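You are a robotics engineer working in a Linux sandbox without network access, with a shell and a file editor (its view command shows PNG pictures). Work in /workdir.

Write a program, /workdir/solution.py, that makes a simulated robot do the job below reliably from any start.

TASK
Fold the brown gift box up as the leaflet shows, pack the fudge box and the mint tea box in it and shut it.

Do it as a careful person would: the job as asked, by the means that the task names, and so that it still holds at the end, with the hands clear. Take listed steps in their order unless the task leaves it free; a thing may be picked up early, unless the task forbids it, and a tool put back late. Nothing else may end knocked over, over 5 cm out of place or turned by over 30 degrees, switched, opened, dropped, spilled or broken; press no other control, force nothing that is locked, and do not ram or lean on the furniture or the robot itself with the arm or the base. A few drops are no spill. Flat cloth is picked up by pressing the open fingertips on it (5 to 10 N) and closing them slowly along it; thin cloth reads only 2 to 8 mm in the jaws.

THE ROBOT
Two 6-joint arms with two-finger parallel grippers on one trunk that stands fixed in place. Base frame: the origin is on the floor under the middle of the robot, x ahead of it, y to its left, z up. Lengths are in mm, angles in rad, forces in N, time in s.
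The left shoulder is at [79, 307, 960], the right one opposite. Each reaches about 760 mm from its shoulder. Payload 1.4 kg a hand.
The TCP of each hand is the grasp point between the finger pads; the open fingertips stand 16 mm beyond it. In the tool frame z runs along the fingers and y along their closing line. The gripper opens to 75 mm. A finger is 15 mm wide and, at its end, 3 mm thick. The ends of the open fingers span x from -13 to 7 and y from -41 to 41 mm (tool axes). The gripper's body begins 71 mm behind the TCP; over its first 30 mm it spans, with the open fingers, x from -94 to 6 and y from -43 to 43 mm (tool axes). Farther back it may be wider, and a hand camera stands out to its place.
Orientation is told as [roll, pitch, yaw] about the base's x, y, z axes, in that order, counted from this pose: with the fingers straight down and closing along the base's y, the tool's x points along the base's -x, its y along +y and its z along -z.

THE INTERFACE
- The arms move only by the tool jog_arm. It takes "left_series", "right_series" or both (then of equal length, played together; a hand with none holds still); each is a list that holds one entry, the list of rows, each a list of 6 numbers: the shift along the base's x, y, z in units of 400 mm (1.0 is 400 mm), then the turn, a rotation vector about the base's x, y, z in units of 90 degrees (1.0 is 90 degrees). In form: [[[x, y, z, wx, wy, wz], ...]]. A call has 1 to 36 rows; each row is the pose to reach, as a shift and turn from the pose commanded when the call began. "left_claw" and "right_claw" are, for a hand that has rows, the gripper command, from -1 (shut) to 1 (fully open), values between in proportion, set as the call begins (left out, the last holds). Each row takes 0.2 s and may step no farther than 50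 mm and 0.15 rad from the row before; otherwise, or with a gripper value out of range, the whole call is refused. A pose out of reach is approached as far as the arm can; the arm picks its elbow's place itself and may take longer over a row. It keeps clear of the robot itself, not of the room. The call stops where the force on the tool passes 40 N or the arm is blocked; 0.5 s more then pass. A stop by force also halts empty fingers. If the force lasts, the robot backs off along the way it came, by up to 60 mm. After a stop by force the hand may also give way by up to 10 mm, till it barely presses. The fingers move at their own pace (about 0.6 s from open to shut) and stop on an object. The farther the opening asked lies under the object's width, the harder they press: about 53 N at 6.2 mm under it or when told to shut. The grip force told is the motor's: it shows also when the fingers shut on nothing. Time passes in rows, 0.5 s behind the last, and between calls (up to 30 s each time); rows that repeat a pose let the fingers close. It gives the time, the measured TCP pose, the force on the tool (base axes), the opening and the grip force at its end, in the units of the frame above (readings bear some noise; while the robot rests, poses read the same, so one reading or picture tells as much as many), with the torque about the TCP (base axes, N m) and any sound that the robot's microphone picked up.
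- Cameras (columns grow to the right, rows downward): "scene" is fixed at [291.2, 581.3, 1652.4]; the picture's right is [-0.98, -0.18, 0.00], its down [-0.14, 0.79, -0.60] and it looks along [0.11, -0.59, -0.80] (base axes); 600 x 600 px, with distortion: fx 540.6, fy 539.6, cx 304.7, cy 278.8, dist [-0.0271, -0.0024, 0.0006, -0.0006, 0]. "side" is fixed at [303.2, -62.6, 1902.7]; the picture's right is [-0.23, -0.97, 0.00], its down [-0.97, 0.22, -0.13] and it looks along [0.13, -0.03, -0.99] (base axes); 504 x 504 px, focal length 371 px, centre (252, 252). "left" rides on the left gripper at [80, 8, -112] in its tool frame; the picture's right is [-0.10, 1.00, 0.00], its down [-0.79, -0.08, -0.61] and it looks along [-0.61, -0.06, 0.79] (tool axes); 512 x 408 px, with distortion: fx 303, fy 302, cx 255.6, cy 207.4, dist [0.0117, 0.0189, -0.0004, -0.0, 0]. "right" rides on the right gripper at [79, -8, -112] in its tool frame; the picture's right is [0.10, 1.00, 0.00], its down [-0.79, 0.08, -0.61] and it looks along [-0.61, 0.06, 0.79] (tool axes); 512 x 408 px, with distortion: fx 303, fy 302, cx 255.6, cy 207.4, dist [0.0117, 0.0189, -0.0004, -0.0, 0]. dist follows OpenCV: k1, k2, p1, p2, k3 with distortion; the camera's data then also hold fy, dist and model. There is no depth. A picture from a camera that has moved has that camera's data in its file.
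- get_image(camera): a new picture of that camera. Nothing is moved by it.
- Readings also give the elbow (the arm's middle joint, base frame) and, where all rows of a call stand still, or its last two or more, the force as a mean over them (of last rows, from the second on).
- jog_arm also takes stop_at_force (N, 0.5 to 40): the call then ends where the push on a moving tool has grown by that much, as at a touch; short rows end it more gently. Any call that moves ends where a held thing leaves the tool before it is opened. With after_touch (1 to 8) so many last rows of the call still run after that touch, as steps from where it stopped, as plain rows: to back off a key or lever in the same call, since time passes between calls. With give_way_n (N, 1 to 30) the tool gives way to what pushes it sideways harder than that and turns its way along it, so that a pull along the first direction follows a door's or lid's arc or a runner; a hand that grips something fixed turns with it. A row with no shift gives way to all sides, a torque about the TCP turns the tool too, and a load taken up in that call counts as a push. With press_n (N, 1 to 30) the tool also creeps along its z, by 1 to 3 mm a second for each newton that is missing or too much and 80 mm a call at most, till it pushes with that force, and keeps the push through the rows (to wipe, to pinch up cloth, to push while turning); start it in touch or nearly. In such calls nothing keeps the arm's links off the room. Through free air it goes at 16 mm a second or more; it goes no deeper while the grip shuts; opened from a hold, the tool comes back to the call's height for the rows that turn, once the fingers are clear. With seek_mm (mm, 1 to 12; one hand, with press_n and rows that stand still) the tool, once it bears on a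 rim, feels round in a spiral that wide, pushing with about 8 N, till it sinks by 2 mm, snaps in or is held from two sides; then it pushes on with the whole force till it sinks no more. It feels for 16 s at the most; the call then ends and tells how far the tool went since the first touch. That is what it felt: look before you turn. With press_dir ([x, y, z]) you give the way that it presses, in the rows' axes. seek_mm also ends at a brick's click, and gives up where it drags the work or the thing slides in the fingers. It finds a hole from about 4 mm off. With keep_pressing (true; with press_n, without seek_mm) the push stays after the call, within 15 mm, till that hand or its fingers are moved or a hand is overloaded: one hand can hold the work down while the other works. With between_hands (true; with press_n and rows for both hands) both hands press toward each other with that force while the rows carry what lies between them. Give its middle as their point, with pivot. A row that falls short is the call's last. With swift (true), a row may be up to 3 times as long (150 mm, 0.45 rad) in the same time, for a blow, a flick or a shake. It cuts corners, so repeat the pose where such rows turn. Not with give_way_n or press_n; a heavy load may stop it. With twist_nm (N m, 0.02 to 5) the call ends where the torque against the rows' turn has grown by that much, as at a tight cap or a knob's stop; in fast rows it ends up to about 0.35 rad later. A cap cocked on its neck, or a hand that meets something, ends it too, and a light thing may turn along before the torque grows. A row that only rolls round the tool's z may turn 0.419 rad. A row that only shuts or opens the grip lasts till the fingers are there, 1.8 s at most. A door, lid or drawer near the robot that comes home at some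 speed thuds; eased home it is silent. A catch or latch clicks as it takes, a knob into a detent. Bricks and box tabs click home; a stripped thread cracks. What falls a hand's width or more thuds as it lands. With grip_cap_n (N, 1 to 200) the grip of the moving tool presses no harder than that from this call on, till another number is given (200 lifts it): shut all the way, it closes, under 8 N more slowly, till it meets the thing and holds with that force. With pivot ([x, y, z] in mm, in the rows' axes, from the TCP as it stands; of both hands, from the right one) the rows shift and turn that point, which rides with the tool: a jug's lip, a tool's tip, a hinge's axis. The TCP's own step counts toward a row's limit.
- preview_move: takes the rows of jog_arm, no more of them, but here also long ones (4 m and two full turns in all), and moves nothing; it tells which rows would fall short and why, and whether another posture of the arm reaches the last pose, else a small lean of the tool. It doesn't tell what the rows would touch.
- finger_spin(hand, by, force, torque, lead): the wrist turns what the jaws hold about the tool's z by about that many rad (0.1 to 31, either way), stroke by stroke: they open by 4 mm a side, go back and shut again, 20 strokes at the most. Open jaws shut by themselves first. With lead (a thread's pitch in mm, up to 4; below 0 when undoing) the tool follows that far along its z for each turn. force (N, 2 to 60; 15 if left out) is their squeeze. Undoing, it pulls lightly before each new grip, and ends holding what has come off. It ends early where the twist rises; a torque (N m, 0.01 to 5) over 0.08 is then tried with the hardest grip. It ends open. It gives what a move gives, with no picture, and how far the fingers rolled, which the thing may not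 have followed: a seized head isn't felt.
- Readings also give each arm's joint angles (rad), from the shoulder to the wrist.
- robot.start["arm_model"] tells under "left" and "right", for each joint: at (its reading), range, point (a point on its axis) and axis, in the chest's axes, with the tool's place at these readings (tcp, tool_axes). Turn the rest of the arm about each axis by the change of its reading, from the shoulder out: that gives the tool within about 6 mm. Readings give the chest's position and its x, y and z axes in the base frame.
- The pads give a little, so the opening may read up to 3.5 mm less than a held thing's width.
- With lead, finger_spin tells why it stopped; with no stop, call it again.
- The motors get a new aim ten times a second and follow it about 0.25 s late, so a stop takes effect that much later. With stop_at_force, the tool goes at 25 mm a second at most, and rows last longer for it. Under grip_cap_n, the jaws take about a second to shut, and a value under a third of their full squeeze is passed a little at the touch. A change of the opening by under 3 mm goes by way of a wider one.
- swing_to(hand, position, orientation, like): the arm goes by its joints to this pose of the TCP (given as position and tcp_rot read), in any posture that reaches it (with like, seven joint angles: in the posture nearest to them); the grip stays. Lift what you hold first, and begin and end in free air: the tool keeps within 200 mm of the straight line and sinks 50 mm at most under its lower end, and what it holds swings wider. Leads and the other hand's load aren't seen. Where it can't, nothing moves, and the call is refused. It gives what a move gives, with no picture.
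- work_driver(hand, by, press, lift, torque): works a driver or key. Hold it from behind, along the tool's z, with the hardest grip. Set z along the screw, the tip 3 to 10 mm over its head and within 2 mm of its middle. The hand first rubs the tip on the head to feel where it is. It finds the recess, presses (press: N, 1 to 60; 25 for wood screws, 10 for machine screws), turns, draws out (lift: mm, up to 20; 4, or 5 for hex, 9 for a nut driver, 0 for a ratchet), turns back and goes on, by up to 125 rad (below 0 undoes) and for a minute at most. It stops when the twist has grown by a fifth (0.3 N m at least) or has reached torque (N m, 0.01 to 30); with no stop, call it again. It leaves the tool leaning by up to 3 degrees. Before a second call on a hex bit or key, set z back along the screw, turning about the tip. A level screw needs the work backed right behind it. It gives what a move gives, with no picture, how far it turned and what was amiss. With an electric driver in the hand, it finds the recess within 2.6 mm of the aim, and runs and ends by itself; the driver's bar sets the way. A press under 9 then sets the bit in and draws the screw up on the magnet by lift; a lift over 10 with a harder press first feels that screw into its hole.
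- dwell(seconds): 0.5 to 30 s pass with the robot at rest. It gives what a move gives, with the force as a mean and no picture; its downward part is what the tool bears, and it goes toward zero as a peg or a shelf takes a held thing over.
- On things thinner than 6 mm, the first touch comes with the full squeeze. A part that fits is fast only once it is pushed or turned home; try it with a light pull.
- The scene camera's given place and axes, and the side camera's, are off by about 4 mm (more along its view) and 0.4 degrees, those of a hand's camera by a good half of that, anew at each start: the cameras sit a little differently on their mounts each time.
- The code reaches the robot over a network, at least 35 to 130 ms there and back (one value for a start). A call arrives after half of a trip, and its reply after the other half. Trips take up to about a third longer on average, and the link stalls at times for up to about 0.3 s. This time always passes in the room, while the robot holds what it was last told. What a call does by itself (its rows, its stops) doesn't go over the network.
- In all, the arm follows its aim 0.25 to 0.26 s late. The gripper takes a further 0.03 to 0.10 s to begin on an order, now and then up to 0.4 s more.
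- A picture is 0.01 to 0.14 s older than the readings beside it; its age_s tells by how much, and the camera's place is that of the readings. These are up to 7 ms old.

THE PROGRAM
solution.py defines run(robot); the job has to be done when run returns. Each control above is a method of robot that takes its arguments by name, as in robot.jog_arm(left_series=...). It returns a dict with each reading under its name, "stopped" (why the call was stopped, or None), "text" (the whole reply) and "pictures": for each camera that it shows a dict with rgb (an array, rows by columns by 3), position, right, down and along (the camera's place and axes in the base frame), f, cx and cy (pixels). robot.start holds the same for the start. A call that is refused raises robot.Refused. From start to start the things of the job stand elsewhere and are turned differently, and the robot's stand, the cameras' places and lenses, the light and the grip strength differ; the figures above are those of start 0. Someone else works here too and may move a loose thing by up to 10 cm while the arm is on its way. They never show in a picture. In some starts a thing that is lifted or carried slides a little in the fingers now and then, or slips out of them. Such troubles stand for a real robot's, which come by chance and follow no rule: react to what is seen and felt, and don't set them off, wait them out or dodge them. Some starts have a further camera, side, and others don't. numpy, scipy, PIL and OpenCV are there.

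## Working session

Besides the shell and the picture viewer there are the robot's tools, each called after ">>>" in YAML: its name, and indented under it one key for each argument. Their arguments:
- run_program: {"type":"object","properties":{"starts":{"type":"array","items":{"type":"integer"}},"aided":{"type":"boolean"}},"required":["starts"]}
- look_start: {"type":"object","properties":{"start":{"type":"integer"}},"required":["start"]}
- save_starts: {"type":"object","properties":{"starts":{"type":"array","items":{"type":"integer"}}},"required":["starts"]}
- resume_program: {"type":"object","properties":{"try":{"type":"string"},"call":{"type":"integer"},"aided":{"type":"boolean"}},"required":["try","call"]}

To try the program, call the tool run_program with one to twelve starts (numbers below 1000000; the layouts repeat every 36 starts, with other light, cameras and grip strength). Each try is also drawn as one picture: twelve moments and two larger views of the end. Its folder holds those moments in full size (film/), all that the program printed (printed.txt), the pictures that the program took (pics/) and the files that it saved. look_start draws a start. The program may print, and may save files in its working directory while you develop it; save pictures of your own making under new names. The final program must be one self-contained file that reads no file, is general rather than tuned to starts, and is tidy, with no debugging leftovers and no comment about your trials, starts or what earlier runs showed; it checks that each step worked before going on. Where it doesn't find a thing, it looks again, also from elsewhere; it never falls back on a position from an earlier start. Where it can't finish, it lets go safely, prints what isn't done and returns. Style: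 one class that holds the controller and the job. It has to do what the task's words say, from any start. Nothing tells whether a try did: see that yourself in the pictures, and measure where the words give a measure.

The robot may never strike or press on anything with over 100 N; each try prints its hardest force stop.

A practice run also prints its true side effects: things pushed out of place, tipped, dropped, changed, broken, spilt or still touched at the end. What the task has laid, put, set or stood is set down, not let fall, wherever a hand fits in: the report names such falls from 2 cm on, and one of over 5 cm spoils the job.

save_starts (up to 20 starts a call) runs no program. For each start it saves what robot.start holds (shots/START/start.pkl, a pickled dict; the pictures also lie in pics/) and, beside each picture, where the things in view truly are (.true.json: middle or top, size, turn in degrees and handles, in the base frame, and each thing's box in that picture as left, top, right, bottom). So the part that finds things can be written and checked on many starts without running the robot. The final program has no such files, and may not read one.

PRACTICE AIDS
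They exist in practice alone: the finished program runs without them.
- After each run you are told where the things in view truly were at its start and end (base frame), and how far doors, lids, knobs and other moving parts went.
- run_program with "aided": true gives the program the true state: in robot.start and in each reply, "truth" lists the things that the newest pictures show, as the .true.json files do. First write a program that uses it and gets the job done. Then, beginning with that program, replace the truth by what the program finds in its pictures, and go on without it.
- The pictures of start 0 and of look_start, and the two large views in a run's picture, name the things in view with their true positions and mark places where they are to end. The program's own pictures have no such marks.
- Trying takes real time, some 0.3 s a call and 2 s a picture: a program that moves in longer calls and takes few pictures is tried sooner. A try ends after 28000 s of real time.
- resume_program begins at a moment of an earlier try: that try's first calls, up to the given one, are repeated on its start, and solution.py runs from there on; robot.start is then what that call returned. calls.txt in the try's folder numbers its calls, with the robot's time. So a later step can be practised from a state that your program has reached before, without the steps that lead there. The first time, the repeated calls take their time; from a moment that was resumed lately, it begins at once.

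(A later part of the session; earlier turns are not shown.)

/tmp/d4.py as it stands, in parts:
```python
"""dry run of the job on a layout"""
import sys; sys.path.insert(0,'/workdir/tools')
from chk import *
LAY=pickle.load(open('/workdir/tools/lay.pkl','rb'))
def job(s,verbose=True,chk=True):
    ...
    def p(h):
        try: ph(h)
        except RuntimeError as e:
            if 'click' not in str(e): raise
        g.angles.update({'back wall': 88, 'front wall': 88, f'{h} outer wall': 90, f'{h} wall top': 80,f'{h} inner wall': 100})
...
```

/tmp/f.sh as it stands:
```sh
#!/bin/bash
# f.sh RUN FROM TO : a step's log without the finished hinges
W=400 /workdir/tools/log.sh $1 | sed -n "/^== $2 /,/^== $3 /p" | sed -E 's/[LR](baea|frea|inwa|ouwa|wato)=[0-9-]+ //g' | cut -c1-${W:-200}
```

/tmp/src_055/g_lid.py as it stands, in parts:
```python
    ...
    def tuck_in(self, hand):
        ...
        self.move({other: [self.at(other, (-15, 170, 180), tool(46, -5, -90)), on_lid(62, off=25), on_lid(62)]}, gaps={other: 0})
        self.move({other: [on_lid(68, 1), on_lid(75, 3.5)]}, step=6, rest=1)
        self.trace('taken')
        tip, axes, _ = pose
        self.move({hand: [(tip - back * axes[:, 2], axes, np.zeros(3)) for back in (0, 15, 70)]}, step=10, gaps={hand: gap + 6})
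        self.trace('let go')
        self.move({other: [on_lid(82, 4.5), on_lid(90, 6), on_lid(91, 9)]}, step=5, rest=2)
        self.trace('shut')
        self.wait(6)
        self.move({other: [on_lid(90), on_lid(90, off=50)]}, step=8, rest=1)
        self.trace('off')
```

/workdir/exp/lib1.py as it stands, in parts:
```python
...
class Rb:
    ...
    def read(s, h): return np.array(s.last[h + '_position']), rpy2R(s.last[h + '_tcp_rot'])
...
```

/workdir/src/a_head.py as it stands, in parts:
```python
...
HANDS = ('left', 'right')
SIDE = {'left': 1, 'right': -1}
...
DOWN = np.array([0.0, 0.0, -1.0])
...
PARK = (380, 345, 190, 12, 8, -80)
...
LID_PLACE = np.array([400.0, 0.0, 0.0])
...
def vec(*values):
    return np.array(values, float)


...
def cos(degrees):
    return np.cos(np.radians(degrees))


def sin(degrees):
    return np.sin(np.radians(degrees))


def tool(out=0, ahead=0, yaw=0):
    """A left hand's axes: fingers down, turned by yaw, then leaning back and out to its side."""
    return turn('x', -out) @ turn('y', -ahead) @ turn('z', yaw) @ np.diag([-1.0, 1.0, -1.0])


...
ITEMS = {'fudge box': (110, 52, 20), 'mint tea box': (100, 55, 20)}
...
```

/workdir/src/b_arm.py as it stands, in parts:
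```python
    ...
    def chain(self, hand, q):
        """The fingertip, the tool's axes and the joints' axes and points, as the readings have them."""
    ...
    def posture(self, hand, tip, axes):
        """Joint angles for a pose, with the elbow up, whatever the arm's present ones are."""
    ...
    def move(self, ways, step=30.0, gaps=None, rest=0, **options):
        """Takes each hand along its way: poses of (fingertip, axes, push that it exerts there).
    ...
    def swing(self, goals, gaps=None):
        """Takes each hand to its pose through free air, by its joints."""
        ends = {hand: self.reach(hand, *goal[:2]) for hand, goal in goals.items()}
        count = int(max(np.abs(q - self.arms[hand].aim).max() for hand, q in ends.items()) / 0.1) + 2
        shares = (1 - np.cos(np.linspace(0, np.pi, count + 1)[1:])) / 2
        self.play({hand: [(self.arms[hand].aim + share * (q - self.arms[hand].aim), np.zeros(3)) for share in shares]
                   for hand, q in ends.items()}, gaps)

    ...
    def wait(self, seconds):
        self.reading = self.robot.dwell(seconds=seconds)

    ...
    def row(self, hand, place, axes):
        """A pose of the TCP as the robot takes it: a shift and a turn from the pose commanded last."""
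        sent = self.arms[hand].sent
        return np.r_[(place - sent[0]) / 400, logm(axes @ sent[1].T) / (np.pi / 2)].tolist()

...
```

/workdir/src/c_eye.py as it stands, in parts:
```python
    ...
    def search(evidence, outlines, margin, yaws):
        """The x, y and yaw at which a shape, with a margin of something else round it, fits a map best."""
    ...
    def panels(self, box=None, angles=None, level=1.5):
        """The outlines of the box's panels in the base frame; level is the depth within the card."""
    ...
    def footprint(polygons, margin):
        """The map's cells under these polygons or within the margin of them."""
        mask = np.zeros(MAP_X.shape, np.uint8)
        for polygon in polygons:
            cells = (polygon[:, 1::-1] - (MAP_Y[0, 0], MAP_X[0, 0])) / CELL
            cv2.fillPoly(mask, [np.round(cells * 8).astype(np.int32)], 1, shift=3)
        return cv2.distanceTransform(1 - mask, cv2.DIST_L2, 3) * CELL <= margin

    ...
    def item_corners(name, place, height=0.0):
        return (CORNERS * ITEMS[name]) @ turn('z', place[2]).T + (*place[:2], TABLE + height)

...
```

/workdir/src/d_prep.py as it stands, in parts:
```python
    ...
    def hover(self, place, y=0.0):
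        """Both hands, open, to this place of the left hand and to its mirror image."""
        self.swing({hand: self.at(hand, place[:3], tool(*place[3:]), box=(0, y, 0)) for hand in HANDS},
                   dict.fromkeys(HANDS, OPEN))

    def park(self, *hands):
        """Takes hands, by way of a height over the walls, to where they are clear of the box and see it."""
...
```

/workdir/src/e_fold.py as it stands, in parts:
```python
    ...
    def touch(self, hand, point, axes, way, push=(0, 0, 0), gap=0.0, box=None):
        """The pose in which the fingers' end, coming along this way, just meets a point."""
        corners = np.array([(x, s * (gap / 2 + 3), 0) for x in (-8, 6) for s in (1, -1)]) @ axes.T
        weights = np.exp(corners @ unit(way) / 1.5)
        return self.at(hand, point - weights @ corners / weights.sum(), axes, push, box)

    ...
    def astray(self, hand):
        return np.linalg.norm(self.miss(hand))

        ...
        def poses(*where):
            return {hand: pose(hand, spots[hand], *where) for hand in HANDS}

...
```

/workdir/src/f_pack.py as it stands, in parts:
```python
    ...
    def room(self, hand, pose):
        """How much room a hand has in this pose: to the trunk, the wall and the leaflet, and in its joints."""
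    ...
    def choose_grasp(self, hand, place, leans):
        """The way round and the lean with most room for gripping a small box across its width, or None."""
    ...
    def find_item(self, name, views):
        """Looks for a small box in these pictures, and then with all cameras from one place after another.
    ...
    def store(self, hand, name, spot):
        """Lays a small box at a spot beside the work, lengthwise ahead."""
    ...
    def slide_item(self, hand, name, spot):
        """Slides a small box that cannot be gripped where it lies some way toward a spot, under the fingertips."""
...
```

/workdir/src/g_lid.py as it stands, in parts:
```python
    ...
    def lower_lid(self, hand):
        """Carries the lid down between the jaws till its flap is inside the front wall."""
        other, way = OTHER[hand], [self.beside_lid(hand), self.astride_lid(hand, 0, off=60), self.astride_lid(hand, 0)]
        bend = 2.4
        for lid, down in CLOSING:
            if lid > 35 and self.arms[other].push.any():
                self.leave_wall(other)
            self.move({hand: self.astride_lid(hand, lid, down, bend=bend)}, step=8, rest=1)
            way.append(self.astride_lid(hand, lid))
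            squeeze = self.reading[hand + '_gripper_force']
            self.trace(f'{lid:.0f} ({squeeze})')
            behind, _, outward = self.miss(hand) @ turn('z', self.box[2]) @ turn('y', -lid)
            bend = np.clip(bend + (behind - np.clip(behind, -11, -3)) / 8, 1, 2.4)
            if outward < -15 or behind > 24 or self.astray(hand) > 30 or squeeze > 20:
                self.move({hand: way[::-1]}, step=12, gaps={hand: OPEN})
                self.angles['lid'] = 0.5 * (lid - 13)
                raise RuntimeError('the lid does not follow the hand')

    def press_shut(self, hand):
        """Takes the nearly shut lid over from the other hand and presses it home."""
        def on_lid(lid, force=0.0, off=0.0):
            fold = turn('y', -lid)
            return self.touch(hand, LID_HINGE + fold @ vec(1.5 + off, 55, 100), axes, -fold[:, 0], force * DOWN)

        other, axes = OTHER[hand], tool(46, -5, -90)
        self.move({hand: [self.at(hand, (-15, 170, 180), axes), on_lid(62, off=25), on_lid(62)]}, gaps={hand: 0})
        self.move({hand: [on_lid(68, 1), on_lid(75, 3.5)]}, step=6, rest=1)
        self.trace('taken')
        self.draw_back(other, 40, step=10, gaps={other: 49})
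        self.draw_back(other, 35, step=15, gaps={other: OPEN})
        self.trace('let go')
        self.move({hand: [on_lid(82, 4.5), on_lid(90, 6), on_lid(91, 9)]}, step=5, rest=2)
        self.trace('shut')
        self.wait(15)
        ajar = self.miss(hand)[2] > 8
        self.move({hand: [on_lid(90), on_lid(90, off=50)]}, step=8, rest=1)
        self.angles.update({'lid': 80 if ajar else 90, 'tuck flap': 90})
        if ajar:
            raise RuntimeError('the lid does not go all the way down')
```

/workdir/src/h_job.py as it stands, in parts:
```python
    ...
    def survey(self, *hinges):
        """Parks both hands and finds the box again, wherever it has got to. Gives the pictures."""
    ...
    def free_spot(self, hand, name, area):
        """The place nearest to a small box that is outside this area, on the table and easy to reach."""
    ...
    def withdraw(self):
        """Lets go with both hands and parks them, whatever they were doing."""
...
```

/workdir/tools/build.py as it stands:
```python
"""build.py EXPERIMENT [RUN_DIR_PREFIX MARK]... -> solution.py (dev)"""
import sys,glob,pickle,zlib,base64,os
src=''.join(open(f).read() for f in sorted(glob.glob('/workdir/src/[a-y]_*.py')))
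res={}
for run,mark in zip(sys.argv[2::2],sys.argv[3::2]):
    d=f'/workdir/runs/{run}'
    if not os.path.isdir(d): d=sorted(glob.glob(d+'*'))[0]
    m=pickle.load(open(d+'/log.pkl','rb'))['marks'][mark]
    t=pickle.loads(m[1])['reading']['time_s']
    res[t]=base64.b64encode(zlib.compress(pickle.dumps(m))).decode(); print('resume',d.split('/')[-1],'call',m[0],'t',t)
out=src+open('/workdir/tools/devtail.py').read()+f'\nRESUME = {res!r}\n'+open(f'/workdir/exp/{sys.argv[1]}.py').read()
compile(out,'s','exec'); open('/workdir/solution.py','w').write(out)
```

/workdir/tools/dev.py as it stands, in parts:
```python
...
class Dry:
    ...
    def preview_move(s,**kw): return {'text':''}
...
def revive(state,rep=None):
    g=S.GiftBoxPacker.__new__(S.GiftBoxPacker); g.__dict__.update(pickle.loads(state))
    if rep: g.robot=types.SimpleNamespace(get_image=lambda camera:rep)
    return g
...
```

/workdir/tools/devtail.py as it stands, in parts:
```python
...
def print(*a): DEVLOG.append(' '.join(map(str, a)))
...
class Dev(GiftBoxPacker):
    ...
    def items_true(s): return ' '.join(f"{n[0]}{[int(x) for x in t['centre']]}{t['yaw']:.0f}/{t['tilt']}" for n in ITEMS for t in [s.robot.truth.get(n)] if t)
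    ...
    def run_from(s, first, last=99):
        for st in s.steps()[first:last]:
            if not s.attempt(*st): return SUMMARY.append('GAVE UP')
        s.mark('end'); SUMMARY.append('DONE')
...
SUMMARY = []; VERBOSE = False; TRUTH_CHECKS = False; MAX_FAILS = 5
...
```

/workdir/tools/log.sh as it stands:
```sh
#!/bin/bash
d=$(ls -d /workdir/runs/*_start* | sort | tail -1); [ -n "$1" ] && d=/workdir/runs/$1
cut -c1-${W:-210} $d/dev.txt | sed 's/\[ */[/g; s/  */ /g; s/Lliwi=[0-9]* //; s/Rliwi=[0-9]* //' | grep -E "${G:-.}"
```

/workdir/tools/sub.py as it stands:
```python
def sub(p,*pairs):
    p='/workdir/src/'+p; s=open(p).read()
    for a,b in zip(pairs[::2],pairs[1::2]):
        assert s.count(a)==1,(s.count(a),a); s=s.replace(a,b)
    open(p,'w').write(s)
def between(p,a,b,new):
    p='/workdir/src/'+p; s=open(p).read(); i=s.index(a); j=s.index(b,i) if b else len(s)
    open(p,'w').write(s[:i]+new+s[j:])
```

```bash
cd /workdir; grep 'SHOWS lid' runs/0[6789]*_start14/dev.txt runs/*/dev.txt | grep -E 'start14|true (81|93)' | sort -u; for r in $(grep -l -E 'lower_lid|bend_flap|press_shut|confirm<shut' runs/0[6789]*/dev.txt); do echo $r $(grep -c 'Trouble in the step "tuck' $r) $(grep -c 'lid raised' $r) $(grep '== end' $r | grep -oE ' (li|tufl|frwa)=[0-9]+'); done
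```

```text
runs/057_start14/dev.txt:#532 SHOWS lid 0.32 true 30.9
runs/057_start14/dev.txt:#586 SHOWS lid -0.20 true 56.3
runs/063_start14/dev.txt:#510 SHOWS lid 0.89 true 90.9
runs/069_start14/dev.txt:#515 SHOWS lid 0.92 true 90.9
runs/070_start14/dev.txt:#495 SHOWS lid 0.88 true 90.9
runs/074_start14/dev.txt:#473 SHOWS lid 0.08 true 21.8
runs/075_start14/dev.txt:#471 SHOWS lid 0.93 true 90.9
runs/078_start14/dev.txt:#588 SHOWS lid 0.94 true 90.9
runs/080_start14/dev.txt:#542 SHOWS lid 0.95 true 90.9
runs/082_start14/dev.txt:#470 SHOWS lid 0.95 true 90.9
runs/085_start57/dev.txt:#566 SHOWS lid 0.84 true 81.7
runs/085_start65/dev.txt:#682 SHOWS lid 0.99 true 93.3
runs/094_start14/dev.txt:#812 SHOWS lid 0.95 true 84.6
runs/095_start14/dev.txt:#642 SHOWS lid 0.90 true 84.1
runs/065_start14/dev.txt 0 0
runs/072_start14/dev.txt 3 0
runs/073_start14/dev.txt 0 0
runs/074_start14/dev.txt 0 0
runs/076_start12/dev.txt 2 0
runs/077_start14/dev.txt 3 1
runs/078_start14/dev.txt 2 1 li=91 tufl=89
runs/079_start23/dev.txt 4 0
runs/079_start28/dev.txt 1 0
runs/080_start14/dev.txt 1 1 li=91 tufl=89
runs/081_start10/dev.txt 1 0 frwa=89 li=91 tufl=89
runs/081_start16/dev.txt 4 3
runs/081_start2/dev.txt 4 2
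runs/081_start24/dev.txt 4 3
runs/085_start65/dev.txt 2 1 frwa=87 li=93 tufl=86
runs/093_start14/dev.txt 2 2
runs/094_start14/dev.txt 2 2 li=85 tufl=94
runs/095_start14/dev.txt 1 1 li=84 tufl=95
```

```bash
cd /workdir; W=200 /tmp/f.sh 085_start57 16 end | sed -E 's/ a[0-9] F\[[^]]*\]//g' | grep -v -E 'flap a|flap b|flap bent|astride' | sed -E 's/R\[-[45][0-9] +(7|13)[^|]*\|/|/' | cut -c1-170; cat runs/085_start57/printed.txt; python3 - <<'E'
import glob,re
for f in sorted(glob.glob('/workdir/runs/0[89]*/dev.txt')):
    t=open(f).read(); m=re.findall(r'SHOWS lid \S+ true ([\d.]+)',t)
    if not m: continue
    t=t[t.find('== 16'):]; fl=[int(x) for x in re.findall(r'tufl=(\d+)',t)]
    print(f[14:-8],max(fl),m[-1],re.findall(r'frwa=(\d+)',t)[-1:],end='; ')
E
```

```text
== 16 call 505 t=790 bawa=91 frwa=90 box[392, 9, 741]-9/0
 tuck the flap in and shut the lid f[403, 47, 753]172/0 m[377, -23, 753]-14/0
#510 EST 0.44 [385.5 5.2 -7.9] d[-0.1 -0.1 -0.1] | bawa=91 frwa=90 box[392, 9, 741]-9/0
#514 held L[-69 45 33] e[-4 0 -2] g2.2 R[-20 339 191] e[0 -1 1] g0.0 | bawa=91 frwa=90 box[394, 2, 741]-2/0
#522 EST 0.42 [391.5 -1.4 -1.9] d[-8.5 -1.4 -1.9] | bawa=91 frwa=90 box[395, 2, 741]-1/0
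#526 lid held R[71 35 234] e[-2 0 -1] g1.9 | bawa=91 frwa=90 li=-4 box[394, 3, 742]-2/0
#527 flap softened 72 R[32 35 203] e[0 0 3] g1.9 | bawa=91 frwa=90 tufl=79 box[392, 2, 744]-1/3
#531 flap 4.5 R[5 35 165] e[4 4 3] g36.8 | bawa=91 frwa=90 li=8 tufl=105 box[392, 2, 741]-1/0
#532 upright R[23 36 173] e[4 5 5] g36.7 | bawa=91 frwa=90 tufl=103 box[393, 2, 742]-1/0
#535 handed L[49 17 176] e[-4 -1 3] g51.9 R[21 35 166] e[2 4 -3] g36.7 | bawa=91 frwa=90 tufl=114 box[394, 1, 741]0/0
#536 handed L[46 18 173] e[-2 0 -1] g42.6 R[20 36 160] e[1 5 -8] g36.6 | bawa=91 frwa=90 tufl=122 box[394, 1, 741]0/0
#537 handed L[46 17 173] e[-2 -1 0] g43.0 R[19 33 163] e[-1 2 -5] g36.5 | bawa=91 frwa=90 tufl=121 box[394, 1, 741]0/0
#540 box held L[46 17 173] e[-3 -1 0] g42.6 | bawa=91 frwa=90 tufl=122 box[394, 1, 741]0/0
#541 12 (2.4) L[19 17 163] e[-8 -1 -3] g43.2 | bawa=91 frwa=90 li=15 tufl=118 box[394, 1, 741]0/0
#542 22 (3.2) L[5 16 156] e[-6 -1 -1] g43.3 | bawa=91 frwa=90 li=23 tufl=117 box[394, 1, 741]0/0
#543 32 (2.4) L[-9 17 144] e[-5 -1 -1] g43.2 | bawa=91 frwa=90 li=34 tufl=116 box[394, 1, 741]0/0
#546 44 (2.5) L[-27 17 123] e[-9 0 -5] g43.2 | bawa=91 frwa=90 li=49 tufl=113 box[392, 2, 741]0/0
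#547 54 (2.1) L[-37 18 105] e[-9 1 -7] g43.2 | bawa=91 frwa=90 li=60 tufl=111 box[392, 3, 741]-1/0
 #548 NOTE ['stopped in row 3 (left hand): the held thing left the tool; the commanded pose is now the measured one']
#549 62 (1.2) L[-43 22 87] e[-10 5 -12] g42.9 | bawa=91 frwa=90 li=72 tufl=106 box[392, 6, 741]-1/0
#550 71 (0.1) L[-35 18 89] e[3 0 6] g42.4 | bawa=91 frwa=91 li=70 tufl=106 box[406, 2, 741]-1/0
#552 taken L[-35 17 89] e[3 -1 6] g42.5 R[-28 53 96] e[1 2 -2] g0.2 | bawa=91 frwa=91 li=77 tufl=106 box[407, 1, 741]-2/0
#554 let go L[-79 63 126] e[2 -2 6] g75.1 R[-28 54 95] e[1 3 -3] g0.2 | bawa=91 frwa=87 li=78 tufl=98 box[406, 1, 741]-2/0
#555 shut L[-82 66 121] e[-1 0 1] g75.1 R[-16 41 85] e[18 -9 15] g0.2 | bawa=91 frwa=87 li=82 tufl=96 box[406, 1, 741]-2/0
#566 EST 0.57 [404.6 -2.9 -3. ] d[13.1 -1.5 -1.1] | bawa=91 frwa=87 li=82 tufl=96 box[406, 1, 741]-2/0
#566 SHOWS lid 0.84 true 81.7
== end call 566 t=886 bawa=91 frwa=87 li=82 tufl=96 box[406, 1, 741]-2/0
DONE
080_start14 122 90.9 []; 081_start10 124 90.9 ['89']; 081_start13 122 90.9 ['87']; 081_start27 122 90.9 ['87']; 081_start7 123 90.9 ['88']; 082_start14 122 90.9 []; 083_start11 122 90.9 ['88']; 083_start15 132 90.9 ['87']; 083_start16 122 90.9 ['86']; 083_start17 121 90.9 ['87']; 083_start20 120 90.9 ['86']; 083_start24 126 90.9 ['89']; 083_start28 129 90.9 ['87']; 083_start4 129 90.9 ['89']; 084_start44 124 90.9 ['86']; 084_start57 122 90.9 ['86']; 084_start61 128 90.9 ['89']; 084_start62 119 90.9 ['88']; 084_start66 123 90.9 ['87']; 084_start67 128 90.9 ['88']; 084_start70 116 90.9 ['86']; 084_start71 121 90.9 ['88']; 085_start36 118 90.9 ['89']; 085_start38 120 90.9 ['87']; 085_start39 122 90.9 ['87']; 085_start41 119 90.9 ['86']; 085_start57 122 81.7 ['87']; 085_start59 121 90.9 ['86']; 085_start65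 124 93.3 ['87']; 085_start66 128 90.9 ['88']; 085_start69 136 90.9 ['89']; 088_start37 120 90.9 ['87']; 088_start50 126 90.9 ['86']; 088_start52 122 90.9 ['88']; 088_start56 118 90.9 ['87']; 088_start57 126 90.9 ['86']; 088_start58 124 90.9 ['88']; 088_start65 119 90.9 ['85']; 091_start100 136 90.9 ['89']; 091_start78 119 90.9 ['86']; 094_start14 148 84.6 []; 095_start14 153 84.1 []; 
```

```bash
cd /workdir; cat > /tmp/e4.py <<'E'
import sys; sys.path.insert(0,'/workdir/tools')
from sub import *
sub('g_lid.py', '''            if outward < -15 or behind > 24 or self.astray(hand) > 30 or squeeze > 20:''', '''            jammed = behind > 14 and lid < 60
            if jammed or outward < -15 or self.astray(hand) > 30 or squeeze > 20:''',
'''        self.wait(15)''','''        self.wait(6)''')
E
python3 /tmp/e4.py; cat > /tmp/n3.py <<'E'
import sys; sys.path.insert(0,'/tmp'); sys.path.insert(0,'/workdir/tools')
from d4 import *
import time
rng=np.random.default_rng(int(sys.argv[1]))
for s in map(int,sys.argv[2:]):
  for name,hand in zip(S.ITEMS,S.HANDS):
    p0=LAY[s][3][name]; out=[]
    if p0[0]>310: continue
    for k in range(6):
        g=job(s,False,False); g.box=S.LID_PLACE.copy(); g.hover(S.PARK)
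        for h in S.HANDS: g.angles.update({f'{h} outer wall': 90, f'{h} wall top': 80,f'{h} inner wall': 100,f'{h} front ear':90,f'{h} back ear':90})
        g.angles.update({'back wall':88,'front wall':88})
        a=rng.uniform(100,260); p=p0+vec(100*cos(a),100*sin(a),0); C=g.item_corners(name,p)
        p[0]+=max(0,g.table[0]-20-C[:,0].min()); p[1]+=max(0,g.table[2]-C[:,1].min())
        g.items[name]=p.copy(); t=time.time(); did=[]
        for f in ('slide_item','turn_near','pick'):
            def w(*a,f=f,o=getattr(g,f)): did.append(f[0]); o(*a)
            setattr(g,f,w)
        try:
            if g.choose_grasp(hand,p,(30,)): did.append('direct')
            else: g.store(hand,name,g.free_spot(hand,name,g.footprint(g.panels(),120))); g.park()
        except RuntimeError as e: did.append('FAIL '+str(e)[-28:])
        out.append(f'{p.astype(int)} {" ".join(did)} {time.time()-t:.0f}s')
    print(s,name,[int(x) for x in g.table],' | '.join(out),flush=True)
E
python3 /tmp/n3.py 1 28 14 1 17 20 16 > /tmp/o1 & python3 /tmp/n3.py 2 22 34 27 32 29 28 > /tmp/o2; wait; cat /tmp/o1 /tmp/o2
```

```text
28 mint tea box [160, 825, -495, 695] [ 194 -343  -45] p 0s | [ 219 -435  -45] s 0s | [ 195 -256  -45] p 0s | [ 218 -434  -45] s 0s | [ 194 -289  -45] p 0s | [ 194 -318  -45] p 0s
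14 fudge box [145, 825, -595, 600] [181 253  -4] p 0s | [181 358  -4] p 0s | [181 319  -4] p 0s | [184 429  -4] p 0s | [181 267  -4] p 0s | [181 322  -4] p 0s
14 mint tea box [145, 825, -595, 600] [ 181 -328  -35] s 0s | [ 181 -446  -35] s 0s | [ 181 -321  -35] s 0s | [ 181 -361  -35] s 0s | [ 194 -288  -35] p 0s | [ 181 -347  -35] s 0s
1 mint tea box [160, 825, -645, 550] [ 174 -430  -81] s 0s | [ 174 -442  -81] s 0s | [ 174 -568  -81] s 0s | [ 174 -446  -81] s 0s | [ 174 -499  -81] s 0s | [ 213 -591  -81] s 0s
17 mint tea box [165, 830, -695, 500] [ 233 -558  -34] s 0s | [ 201 -520  -34] p 0s | [ 201 -473  -34] p 0s | [ 201 -403  -34] p 0s | [ 202 -380  -34] p 0s | [ 235 -558  -34] s 0s
20 mint tea box [100, 825, -645, 545] [ 167 -463  -67] s 0s | [ 219 -371  -67] p 0s | [ 172 -492  -67] s 0s | [ 195 -528  -67] s 0s | [ 171 -490  -67] s 0s | [ 227 -550  -67] s 0s
16 mint tea box [160, 835, -595, 590] [ 243 -137   82] direct 0s | [ 174 -240   82] s 0s | [ 174 -221   82] s 0s | [ 237 -139   82] direct 0s | [ 179 -271   82] s 0s | [ 216 -316   82] p 0s
22 mint tea box [175, 880, -475, 695] [ 203 -173   61] p 0s | [ 203 -181   61] p 0s | [ 209 -311   61] p 0s | [ 231 -144   61] p 0s | [ 203 -262   61] p 0s | [ 203 -294   61] p 0s
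34 fudge box [180, 870, -695, 495] [220 293  22] p 0s | [251 311  22] p 0s | [220 275  22] p 0s | [220 174  22] p 0s | [220 199  22] p 0s | [228 299  22] p 0s
27 fudge box [155, 825, -695, 505] [187 307  69] s 0s | [196 243  69] s 0s | [188 310  69] s 0s | [192 252  69] s 0s | [259 192  69] direct 0s | [198 240  69] s 0s
32 mint tea box [180, 875, -545, 650] [ 212 -224    6] p 0s | [ 231 -177    6] p 0s | [ 212 -212    6] p 0s | [ 212 -257    6] p 0s | [ 249 -342    6] p 0s | [ 224 -323    6] p 0s
29 mint tea box [180, 875, -645, 555] [ 216 -356   85] direct 0s | [ 266 -497   85] direct 0s | [ 204 -396   85] s 0s | [ 218 -456   85] direct 0s | [ 258 -316   85] p 0s | [ 259 -315   85] p 0s
28 mint tea box [160, 825, -495, 695] [ 194 -266  -45] p 0s | [ 202 -427  -45] s 0s | [ 194 -388  -45] s 0s | [ 194 -422  -45] s 0s | [ 194 -379  -45] s 0s | [ 194 -314  -45] p 0s
```

```bash
cd /workdir; cat > exp/sl.py <<'E'
def experiment(g):
    g.run_from(0, 1)
    for hand, name in zip(HANDS, ITEMS):
        g.find_item(name, g.survey()); p = g.items[name]
        if p[0] > 300: continue
        m = vec(1, SIDE[hand], 1); goal = max(g.table[0] + 22, 180); ax = tool(0, -30, 0)
        P = lambda x, h, f=0: g.touch(hand, vec(x, p[1], h) * m, ax, DOWN, f * DOWN, box=np.zeros(3))
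        g.swing({hand: P(p[0], 70)}, {hand: 20})
        g.move({hand: [P(p[0], 28), P(p[0], 20, 6), P(goal, 20, 6), P(goal, 20), P(goal + 10, 60)]}, step=8)
        for k in range(4):
            g.find_item(name, g.survey()); SUMMARY.append(f'{name[0]} est{g.items[name].astype(int)} true {g.items_true()};')
            if g.choose_grasp(hand, g.items[name], (30,)): SUMMARY.append('GRASP\n'); break
            spot = g.free_spot(hand, name, g.footprint(g.panels(), 120))
            try:
                g.slide_item(hand, name, spot) if k == 0 else g.store(hand, name, spot)
            except RuntimeError as e: SUMMARY.append(str(e)); g.withdraw()
E
python3 tools/build.py sl
```

```text
(no output)
```

>>> run_program:
  starts: [28,14,1,16]
  aided: true

```text
start 28: the program ran to its end; ended at 108 s after 113 calls; force stops 0; side effects: none; picture: runs/096_start28/film.png
truly, at the start (base frame, mm): brown gift box middle [356.0, 68.0, 741.0], turned -175.0 degrees; fudge box middle [451.0, 451.0, 750.0], turned 36.0 degrees; brown gift box inside top [356.0, 64.0, 743.0], turned -175.0 degrees; mint tea box middle [250.0, -340.0, 750.0], turned -45.0 degrees; brown gift box front wall middle [347.0, 164.0, 741.0], turned to 0.0 degrees (shut 90.0, open 0.0); brown gift box right front ear middle [219.0, 151.0, 741.0], turned to -0.0 degrees (shut 90.0, open 0.0); brown gift box right lid wing middle [258.0, -134.0, 741.0], turned to 0.0 degrees (shut 90.0, open 0.0); brown gift box left front ear middle [475.0, 175.0, 741.0], turned to -0.0 degrees (shut 90.0, open 0.0); brown gift box right back ear middle [237.0, -39.0, 741.0], turned to 0.0 degrees (shut 90.0, open 0.0); brown gift box lid middle [374.0, -122.0, 741.0], turned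 to 0.0 degrees (shut 90.0, open 0.0); brown gift box back wall middle [365.0, -28.0, 741.0], turned to -0.0 degrees (shut 90.0, open 0.0); brown gift box right outer wall middle [221.0, 55.0, 741.0], turned to -0.0 degrees (shut 90.0, open 0.0); brown gift box left outer wall middle [491.0, 81.0, 741.0], turned to 0.0 degrees (shut 90.0, open 0.0); brown gift box right wall top middle [185.0, 52.0, 741.0], turned to 0.0 degrees (shut 90.0, open 0.0); brown gift box tuck flap middle [383.0, -213.0, 741.0], turned to -0.0 degrees (shut 90.0, open 0.0); brown gift box left wall top middle [527.0, 84.0, 741.0], turned to 0.0 degrees (shut 90.0, open 0.0)
truly, at the end (base frame, mm): brown gift box middle [356.0, 68.0, 741.0], turned -175.0 degrees; fudge box middle [451.0, 451.0, 750.0], turned 36.0 degrees; brown gift box inside top [356.0, 64.0, 743.0], turned -175.0 degrees; mint tea box middle [190.0, -340.0, 750.0], turned -45.0 degrees; brown gift box tuck flap middle [383.0, -213.0, 741.0], turned to -0.0 degrees (shut 90.0, open 0.0); brown gift box lid middle [374.0, -122.0, 741.0], turned to 0.0 degrees (shut 90.0, open 0.0); brown gift box right lid wing middle [258.0, -134.0, 741.0], turned to 0.0 degrees (shut 90.0, open 0.0); box leaflet middle [633.0, -211.0, 873.0], turned -98.0 degrees; brown gift box left lid wing middle [490.0, -112.0, 741.0], turned to 0.0 degrees (shut 90.0, open 0.0); brown gift box back wall middle [365.0, -28.0, 741.0], turned to -0.0 degrees (shut 90.0, open 0.0); brown gift box front wall middle [347.0, 164.0, 741.0], turned to 0.0 degrees (shut 90.0, open 0.0); brown gift box left front ear middle [475.0, 175.0, 741.0], turned to -0.0 degrees (shut 90.0, open 0.0); brown gift box right back ear middle [237.0, -39.0, 741.0],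 turned to 0.0 degrees (shut 90.0, open 0.0); brown gift box left back ear middle [493.0, -14.0, 741.0], turned to 0.0 degrees (shut 90.0, open 0.0); brown gift box right front ear middle [219.0, 151.0, 741.0], turned to -0.0 degrees (shut 90.0, open 0.0); brown gift box left outer wall middle [491.0, 81.0, 741.0], turned to 0.0 degrees (shut 90.0, open 0.0)
truly, parts that move: brown gift box front wall turns from 90 (shut) to 0 (open) degrees: 0 at the start, 0 to 0 on the way, 0 at the end; brown gift box right front ear turns from 90 (shut) to 0 (open) degrees: -0 at the start, -0 to -0 on the way, -0 at the end; brown gift box right lid wing turns from 90 (shut) to 0 (open) degrees: 0 at the start, 0 to 0 on the way, 0 at the end; brown gift box left front ear turns from 90 (shut) to 0 (open) degrees: -0 at the start, -0 to -0 on the way, -0 at the end; brown gift box right back ear turns from 90 (shut) to 0 (open) degrees: 0 at the start, 0 to 0 on the way, 0 at the end; brown gift box lid turns from 90 (shut) to 0 (open) degrees: 0 at the start, 0 to 0 on the way, 0 at the end; brown gift box back wall turns from 90 (shut) to 0 (open) degrees: -0 at the start, -0 to -0 on the way, -0 at the end; brown gift box right outer wall turns from 90 (shut) to 0 (open) degrees: -0 at the start, -0 to -0 on the way, -0 at the end
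DONE m est[ 185 -340  -48] true f[451, 451, 750]36/0 m[190, -340, 750]-45/0; the mint tea box lies where the hand cannot get at it m est[ 185 -340  -48] true f[451, 451, 750]36/0 m[190, -340, 750]-45/0; the mint tea box lies where the hand cannot get at it m est[ 185 -340  -48] true f[451, 451, 750]36/0 m[190, -340, 750]-45/0; the mint tea box lies where the hand cannot get at it m est[ 185 -340  -48] true f[451, 451, 750]36/0 m[190, -340, 750]-45/0; the mint tea box lies where the hand cannot get at it

start 14: the program ran to its end; ended at 156 s after 124 calls; force stops 0; side effects: none; picture: runs/096_start14/film.png
truly, at the start (base frame, mm): brown gift box middle [305.0, -44.0, 741.0], turned -75.0 degrees; fudge box middle [209.0, 333.0, 750.0], turned -4.0 degrees; brown gift box inside top [309.0, -43.0, 743.0], turned -75.0 degrees; mint tea box middle [247.0, -374.0, 750.0], turned 145.0 degrees; brown gift box left outer wall middle [268.0, 87.0, 741.0], turned to 0.0 degrees (shut 90.0, open 0.0); brown gift box left back ear middle [362.0, 105.0, 741.0], turned to 0.0 degrees (shut 90.0, open 0.0); brown gift box left wall top middle [259.0, 122.0, 741.0], turned to 0.0 degrees (shut 90.0, open 0.0); brown gift box left inner wall middle [249.0, 156.0, 741.0], turned to 0.0 degrees (shut 90.0, open 0.0); brown gift box back wall middle [398.0, -18.0, 741.0], turned to -0.0 degrees (shut 90.0, open 0.0); brown gift box left front ear middle [179.0, 55.0, 741.0], turned to -0.0 degrees (shut 90.0, open 0.0); brown gift box left lid wing middle [459.0, 119.0, 741.0], turned to 0.0 degrees (shut 90.0, open 0.0); brown gift box right front ear middle [247.0, -193.0, 741.0], turned to -0.0 degrees (shut 90.0, open 0.0); brown gift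 box right outer wall middle [341.0, -175.0, 741.0], turned to 0.0 degrees (shut 90.0, open 0.0); brown gift box right wall top middle [351.0, -210.0, 741.0], turned to 0.0 degrees (shut 90.0, open 0.0); brown gift box front wall middle [212.0, -70.0, 741.0], turned to 0.0 degrees (shut 90.0, open 0.0); brown gift box lid middle [489.0, 7.0, 741.0], turned to -0.0 degrees (shut 90.0, open 0.0)
truly, at the end (base frame, mm): brown gift box middle [305.0, -44.0, 741.0], turned -75.0 degrees; fudge box middle [377.0, 359.0, 750.0], turned 1.0 degrees; brown gift box inside top [309.0, -43.0, 743.0], turned -75.0 degrees; mint tea box middle [385.0, -463.0, 750.0], turned -180.0 degrees; brown gift box right inner wall middle [360.0, -244.0, 741.0], turned to 0.0 degrees (shut 90.0, open 0.0); brown gift box right wall top middle [351.0, -210.0, 741.0], turned to 0.0 degrees (shut 90.0, open 0.0); box leaflet middle [629.0, -363.0, 873.0], turned -96.0 degrees; brown gift box left inner wall middle [249.0, 156.0, 741.0], turned to 0.0 degrees (shut 90.0, open 0.0); brown gift box left back ear middle [362.0, 105.0, 741.0], turned to 0.0 degrees (shut 90.0, open 0.0); brown gift box left lid wing middle [459.0, 119.0, 741.0], turned to 0.0 degrees (shut 90.0, open 0.0); brown gift box right outer wall middle [341.0, -175.0, 741.0], turned to 0.0 degrees (shut 90.0, open 0.0); brown gift box left wall top middle [259.0, 122.0, 741.0], turned to 0.0 degrees (shut 90.0, open 0.0); brown gift box right front ear middle [247.0, -193.0, 741.0], turned to -0.0 degrees (shut 90.0, open 0.0); brown gift box left outer wall middle [268.0, 87.0, 741.0], turned to 0.0 degrees (shut 90.0, open 0.0); brown gift box right back ear middle [431.0, -143.0, 741.0], turned to 0.0 degrees (shut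 90.0, open 0.0); brown gift box right lid wing middle [521.0, -105.0, 741.0], turned to 0.0 degrees (shut 90.0, open 0.0)
truly, parts that move: brown gift box left outer wall turns from 90 (shut) to 0 (open) degrees: 0 at the start, 0 to 0 on the way, 0 at the end; brown gift box left back ear turns from 90 (shut) to 0 (open) degrees: 0 at the start, 0 to 0 on the way, 0 at the end; brown gift box left wall top turns from 90 (shut) to 0 (open) degrees: 0 at the start, 0 to 0 on the way, 0 at the end; brown gift box left inner wall turns from 90 (shut) to 0 (open) degrees: 0 at the start, 0 to 0 on the way, 0 at the end; brown gift box back wall turns from 90 (shut) to 0 (open) degrees: -0 at the start, -0 to -0 on the way, -0 at the end; brown gift box left front ear turns from 90 (shut) to 0 (open) degrees: -0 at the start, -0 to -0 on the way, -0 at the end; brown gift box left lid wing turns from 90 (shut) to 0 (open) degrees: 0 at the start, 0 to 0 on the way, 0 at the end; brown gift box right front ear turns from 90 (shut) to 0 (open) degrees: -0 at the start, -0 to -0 on the way, -0 at the end
DONE f est[215 335   6] true f[192, 334, 750]-4/0 m[247, -374, 750]145/0; f est[295 360 -12] true f[294, 357, 750]-5/0 m[247, -374, 750]145/0; f est[380 365   0] true f[377, 359, 750]1/0 m[247, -374, 750]145/0; GRASP
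 m est[ 190 -375  -36] true f[377, 359, 750]1/0 m[190, -376, 750]145/0; m est[ 290 -425  -36] true f[377, 359, 750]1/0 m[289, -424, 750]146/0; m est[ 380 -465    0] true f[377, 359, 750]1/0 m[385, -463, 750]-180/0; GRASP

start 1: the program ran to its end; ended at 82 s after 68 calls; force stops 0; side effects: none; picture: runs/096_start1/film.png
truly, at the start (base frame, mm): brown gift box middle [330.0, -16.0, 741.0], turned -78.0 degrees; fudge box middle [536.0, 290.0, 750.0], turned -54.0 degrees; brown gift box inside top [334.0, -15.0, 743.0], turned -78.0 degrees; mint tea box middle [236.0, -504.0, 750.0], turned 99.0 degrees; brown gift box right inner wall middle [373.0, -218.0, 741.0], turned to 0.0 degrees (shut 90.0, open 0.0); brown gift box right wall top middle [365.0, -184.0, 741.0], turned to 0.0 degrees (shut 90.0, open 0.0); brown gift box right front ear middle [263.0, -161.0, 741.0], turned to -0.0 degrees (shut 90.0, open 0.0); brown gift box right outer wall middle [358.0, -149.0, 741.0], turned to 0.0 degrees (shut 90.0, open 0.0); brown gift box right back ear middle [450.0, -122.0, 741.0], turned to 0.0 degrees (shut 90.0, open 0.0); brown gift box front wall middle [236.0, -36.0, 741.0], turned to 0.0 degrees (shut 90.0, open 0.0); brown gift box back wall middle [424.0, 4.0, 741.0], turned to -0.0 degrees (shut 90.0, open 0.0); brown gift box right lid wing middle [542.0, -90.0, 741.0], turned to 0.0 degrees (shut 90.0, open 0.0); brown gift box left inner wall middle [287.0, 187.0, 741.0], turned to 0.0 degrees (shut 90.0, open 0.0); brown gift box left wall top middle [294.0, 153.0, 741.0], turned to 0.0 degrees (shut 90.0, open 0.0); box leaflet middle [639.0, -415.0, 873.0], turned -95.0 degrees; brown gift box lid middle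 [517.0, 24.0, 741.0], turned to -0.0 degrees (shut 90.0, open 0.0)
truly, at the end (base frame, mm): brown gift box middle [330.0, -16.0, 741.0], turned -78.0 degrees; fudge box middle [536.0, 290.0, 750.0], turned -54.0 degrees; brown gift box inside top [334.0, -15.0, 743.0], turned -78.0 degrees; mint tea box middle [300.0, -504.0, 750.0], turned 100.0 degrees; brown gift box right inner wall middle [373.0, -218.0, 741.0], turned to 0.0 degrees (shut 90.0, open 0.0); brown gift box left inner wall middle [287.0, 187.0, 741.0], turned to 0.0 degrees (shut 90.0, open 0.0); brown gift box right wall top middle [365.0, -184.0, 741.0], turned to 0.0 degrees (shut 90.0, open 0.0); brown gift box left wall top middle [294.0, 153.0, 741.0], turned to 0.0 degrees (shut 90.0, open 0.0); box leaflet middle [639.0, -415.0, 873.0], turned -95.0 degrees; brown gift box left back ear middle [397.0, 130.0, 741.0], turned to 0.0 degrees (shut 90.0, open 0.0); brown gift box right outer wall middle [358.0, -149.0, 741.0], turned to 0.0 degrees (shut 90.0, open 0.0); brown gift box left lid wing middle [494.0, 138.0, 741.0], turned to 0.0 degrees (shut 90.0, open 0.0); brown gift box left outer wall middle [302.0, 117.0, 741.0], turned to 0.0 degrees (shut 90.0, open 0.0); brown gift box right front ear middle [263.0, -161.0, 741.0], turned to -0.0 degrees (shut 90.0, open 0.0); brown gift box right back ear middle [450.0, -122.0, 741.0], turned to 0.0 degrees (shut 90.0, open 0.0); brown gift box left front ear middle [210.0, 91.0, 741.0], turned to -0.0 degrees (shut 90.0, open 0.0)
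truly, parts that move: brown gift box right inner wall turns from 90 (shut) to 0 (open) degrees: 0 at the start, 0 to 0 on the way, 0 at the end; brown gift box right wall top turns from 90 (shut) to 0 (open) degrees: 0 at the start, 0 to 0 on the way, 0 at the end; brown gift box right front ear turns from 90 (shut) to 0 (open) degrees: -0 at the start, -0 to -0 on the way, -0 at the end; brown gift box right outer wall turns from 90 (shut) to 0 (open) degrees: 0 at the start, 0 to 0 on the way, 0 at the end; brown gift box right back ear turns from 90 (shut) to 0 (open) degrees: 0 at the start, 0 to 0 on the way, 0 at the end; brown gift box front wall turns from 90 (shut) to 0 (open) degrees: 0 at the start, 0 to 0 on the way, 0 at the end; brown gift box back wall turns from 90 (shut) to 0 (open) degrees: -0 at the start, -0 to -0 on the way, -0 at the end; brown gift box right lid wing turns from 90 (shut) to 0 (open) degrees: 0 at the start, 0 to 0 on the way, 0 at the end
DONE m est[ 190 -520  -84] true f[536, 290, 750]-54/0 m[189, -508, 750]100/0; m est[ 295 -510  -78] true f[536, 290, 750]-54/0 m[300, -504, 750]100/0; GRASP

start 16: the program ran to its end; ended at 72 s after 81 calls; force stops 0; side effects: none; picture: runs/096_start16/film.png
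truly, at the start (base frame, mm): brown gift box middle [409.0, 46.0, 741.0], turned -66.0 degrees; fudge box middle [410.0, 310.0, 750.0], turned 143.0 degrees; brown gift box inside top [413.0, 48.0, 743.0], turned -66.0 degrees; mint tea box middle [272.0, -233.0, 750.0], turned -98.0 degrees; brown gift box left inner wall middle [323.0, 235.0, 741.0], turned to 0.0 degrees (shut 90.0, open 0.0); brown gift box left wall top middle [338.0, 202.0, 741.0], turned to 0.0 degrees (shut 90.0, open 0.0); brown gift box left outer wall middle [353.0, 170.0, 741.0], turned to 0.0 degrees (shut 90.0, open 0.0); brown gift box right front ear middle [375.0, -111.0, 741.0], turned to -0.0 degrees (shut 90.0, open 0.0); brown gift box front wall middle [321.0, 6.0, 741.0], turned to 0.0 degrees (shut 90.0, open 0.0); brown gift box left front ear middle [269.0, 124.0, 741.0], turned to -0.0 degrees (shut 90.0, open 0.0); brown gift box left back ear middle [442.0, 202.0, 741.0], turned to 0.0 degrees (shut 90.0, open 0.0); brown gift box right outer wall middle [465.0, -78.0, 741.0], turned to 0.0 degrees (shut 90.0, open 0.0); brown gift box right wall top middle [480.0, -111.0, 741.0], turned to 0.0 degrees (shut 90.0, open 0.0); brown gift box right inner wall middle [495.0, -143.0, 741.0], turned to 0.0 degrees (shut 90.0, open 0.0); brown gift box left lid wing middle [536.0, 231.0, 741.0], turned to 0.0 degrees (shut 90.0, open 0.0); brown gift box back wall middle [497.0, 86.0, 741.0], turned to -0.0 degrees (shut 90.0, open 0.0)
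truly, at the end (base frame, mm): brown gift box middle [409.0, 46.0, 741.0], turned -66.0 degrees; fudge box middle [410.0, 310.0, 750.0], turned 143.0 degrees; brown gift box inside top [413.0, 48.0, 743.0], turned -66.0 degrees; mint tea box middle [192.0, -235.0, 750.0], turned -98.0 degrees; brown gift box left inner wall middle [323.0, 235.0, 741.0], turned to 0.0 degrees (shut 90.0, open 0.0); brown gift box right front ear middle [375.0, -111.0, 741.0], turned to -0.0 degrees (shut 90.0, open 0.0); brown gift box right inner wall middle [495.0, -143.0, 741.0], turned to 0.0 degrees (shut 90.0, open 0.0); brown gift box left wall top middle [338.0, 202.0, 741.0], turned to 0.0 degrees (shut 90.0, open 0.0); box leaflet middle [644.0, -343.0, 873.0], turned -96.0 degrees; brown gift box left back ear middle [442.0, 202.0, 741.0], turned to 0.0 degrees (shut 90.0, open 0.0); brown gift box right wall top middle [480.0, -111.0, 741.0], turned to 0.0 degrees (shut 90.0, open 0.0); brown gift box left lid wing middle [536.0, 231.0, 741.0], turned to 0.0 degrees (shut 90.0, open 0.0); brown gift box left outer wall middle [353.0, 170.0, 741.0], turned to 0.0 degrees (shut 90.0, open 0.0); brown gift box right outer wall middle [465.0, -78.0, 741.0], turned to 0.0 degrees (shut 90.0, open 0.0); brown gift box left front ear middle [269.0, 124.0, 741.0], turned to -0.0 degrees (shut 90.0, open 0.0); brown gift box front wall middle [321.0, 6.0, 741.0], turned to 0.0 degrees (shut 90.0, open 0.0)
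truly, parts that move: brown gift box left inner wall turns from 90 (shut) to 0 (open) degrees: 0 at the start, 0 to 0 on the way, 0 at the end; brown gift box left wall top turns from 90 (shut) to 0 (open) degrees: 0 at the start, 0 to 0 on the way, 0 at the end; brown gift box left outer wall turns from 90 (shut) to 0 (open) degrees: 0 at the start, 0 to 0 on the way, 0 at the end; brown gift box right front ear turns from 90 (shut) to 0 (open) degrees: -0 at the start, -0 to -0 on the way, -0 at the end; brown gift box front wall turns from 90 (shut) to 0 (open) degrees: 0 at the start, 0 to 0 on the way, 0 at the end; brown gift box left front ear turns from 90 (shut) to 0 (open) degrees: -0 at the start, -0 to -0 on the way, -0 at the end; brown gift box left back ear turns from 90 (shut) to 0 (open) degrees: 0 at the start, 0 to 0 on the way, 0 at the end; brown gift box right outer wall turns from 90 (shut) to 0 (open) degrees: 0 at the start, 0 to 0 on the way, 0 at the end
DONE m est[ 195 -225   78] true f[410, 310, 750]143/0 m[192, -235, 750]-98/0; the mint tea box lies where the hand cannot get at it m est[ 195 -225   78] true f[410, 310, 750]143/0 m[192, -235, 750]-98/0; the mint tea box lies where the hand cannot get at it m est[ 195 -225   78] true f[410, 310, 750]143/0 m[192, -235, 750]-98/0; the mint tea box lies where the hand cannot get at it m est[ 195 -225   78] true f[410, 310, 750]143/0 m[192, -235, 750]-98/0; the mint tea box lies where the hand cannot get at it
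```

```bash
cd /workdir; python3 - <<'E'
import sys; sys.path.insert(0,'/workdir/tools')
from chk import *
for r in ('096_start28','096_start16'):
    L=pickle.load(open(f'runs/{r}/log.pkl','rb'))
    P=[e for e in L['log'] if e[1]=='preview_move']; print(r,len(P))
    for e in P[:2]: print(len(list(e[2].values())[0][0]),e[3]['text'][:700])
    g=revive(L['end']); g.troubles=(RuntimeError,)
    def mb(h,poses):
        for p in poses[:3]:
            q=g.posture(h,*p[:2]); print(p[0],p[1][:,2],np.degrees(q),g.room(h,p))
        return True
    g.meets_body=mb
    try: g.slide_item('right','mint tea box',g.free_spot('right','mint tea box',g.footprint(g.panels(),120)))
    except RuntimeError: pass
print(np.degrees(g.arms['right'].limits).T)
E
```

```text
096_start28 4
7 right hand would fall short: row 1, 2, 3 (row 1: the arm would meet the robot's body; short by 9.0 mm and 0.035 rad; another posture of the arm reaches the last pose)
7 right hand would fall short: row 1, 2, 3 (row 1: the arm would meet the robot's body; short by 9.0 mm and 0.035 rad; another posture of the arm reaches the last pose)
[ 200.7 -367.8  813.3] [-0.5  0.  -0.9] [ -8.6  19.  132.7  51.4  94.1 -52.4] 41.859670060255695
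[ 200.7 -367.8  771.3] [-0.5  0.  -0.9] [ -8.6  27.4 134.4  41.2  94.1 -52.4] 30.289300159372033
[ 200.7 -367.8  763.3] [-0.5  0.  -0.9] [ -8.6  29.2 134.5  39.3  94.1 -52.4] 25.237158071880884
096_start16 4
7 right hand would fall short: row 1, 2, 3, 4 (row 1: the arm would meet the robot's body; short by 20.0 mm and 0.087 rad; another posture of the arm reaches the last pose)
7 right hand would fall short: row 1, 2, 3, 4 (row 1: the arm would meet the robot's body; short by 19.0 mm and 0.087 rad; another posture of the arm reaches the last pose)
[ 183.4 -260.5  814.5] [-0.4 -0.4 -0.8] [ 30.7  29.7 123.3  62.1  97.1  -9.6] 33.19651203008006
[ 183.4 -260.5  772.5] [-0.4 -0.4 -0.8] [ 30.7  37.5 124.   53.6  97.1  -9.6] 27.1782247014944
[ 183.4 -260.5  764.5] [-0.4 -0.4 -0.8] [ 30.7  39.  123.9  52.1  97.1  -9.6] 27.13350344692722
[[-148.  -88.    2.  -88.    2. -118.]
 [ 173.  118.  175.   88.  178.  118.]]
```

```bash
cd /workdir; cat > exp/p2.py <<'E'
def experiment(g):
    g.hover(PARK); hand = 'right'; out = []
    for o, a, y in [(o, a, y) for o, a in ((0, 0), (0, -15), (0, -30), (0, -45), (-25, -25), (25, -25)) for y in (-90, -45, 0, 45, 90)]:
        res = []
        for Y in (230, 300, 370, 440):
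            for Z in (20, 45):
                rows = []; xs = np.arange(300, 140, -10.)
                for x in xs:
                    q = g.posture(hand, *g.touch(hand, vec(x, Y, Z), tool(o, a, y), DOWN, box=np.zeros(3))[:2])
                    if q is None: break
                    tip, axes = g.chain(hand, q)[:2]; rows.append(g.row(hand, tip - 16 * axes[:, 2], axes))
                if not rows: res.append(' --- '); continue
                t = g.robot.r.preview_move(right_series=[rows])['text']; m = re.search(r'row (\d+)', t) if 'short' in t else None
                n = int(m[1]) - 1 if m else len(rows)
                res.append(f"{310 - 10 * n}{'b' if m else 'j'} ")
        print(o, a, y, ''.join(res))
E
python3 tools/build.py p2
```

```text
(no output)
```

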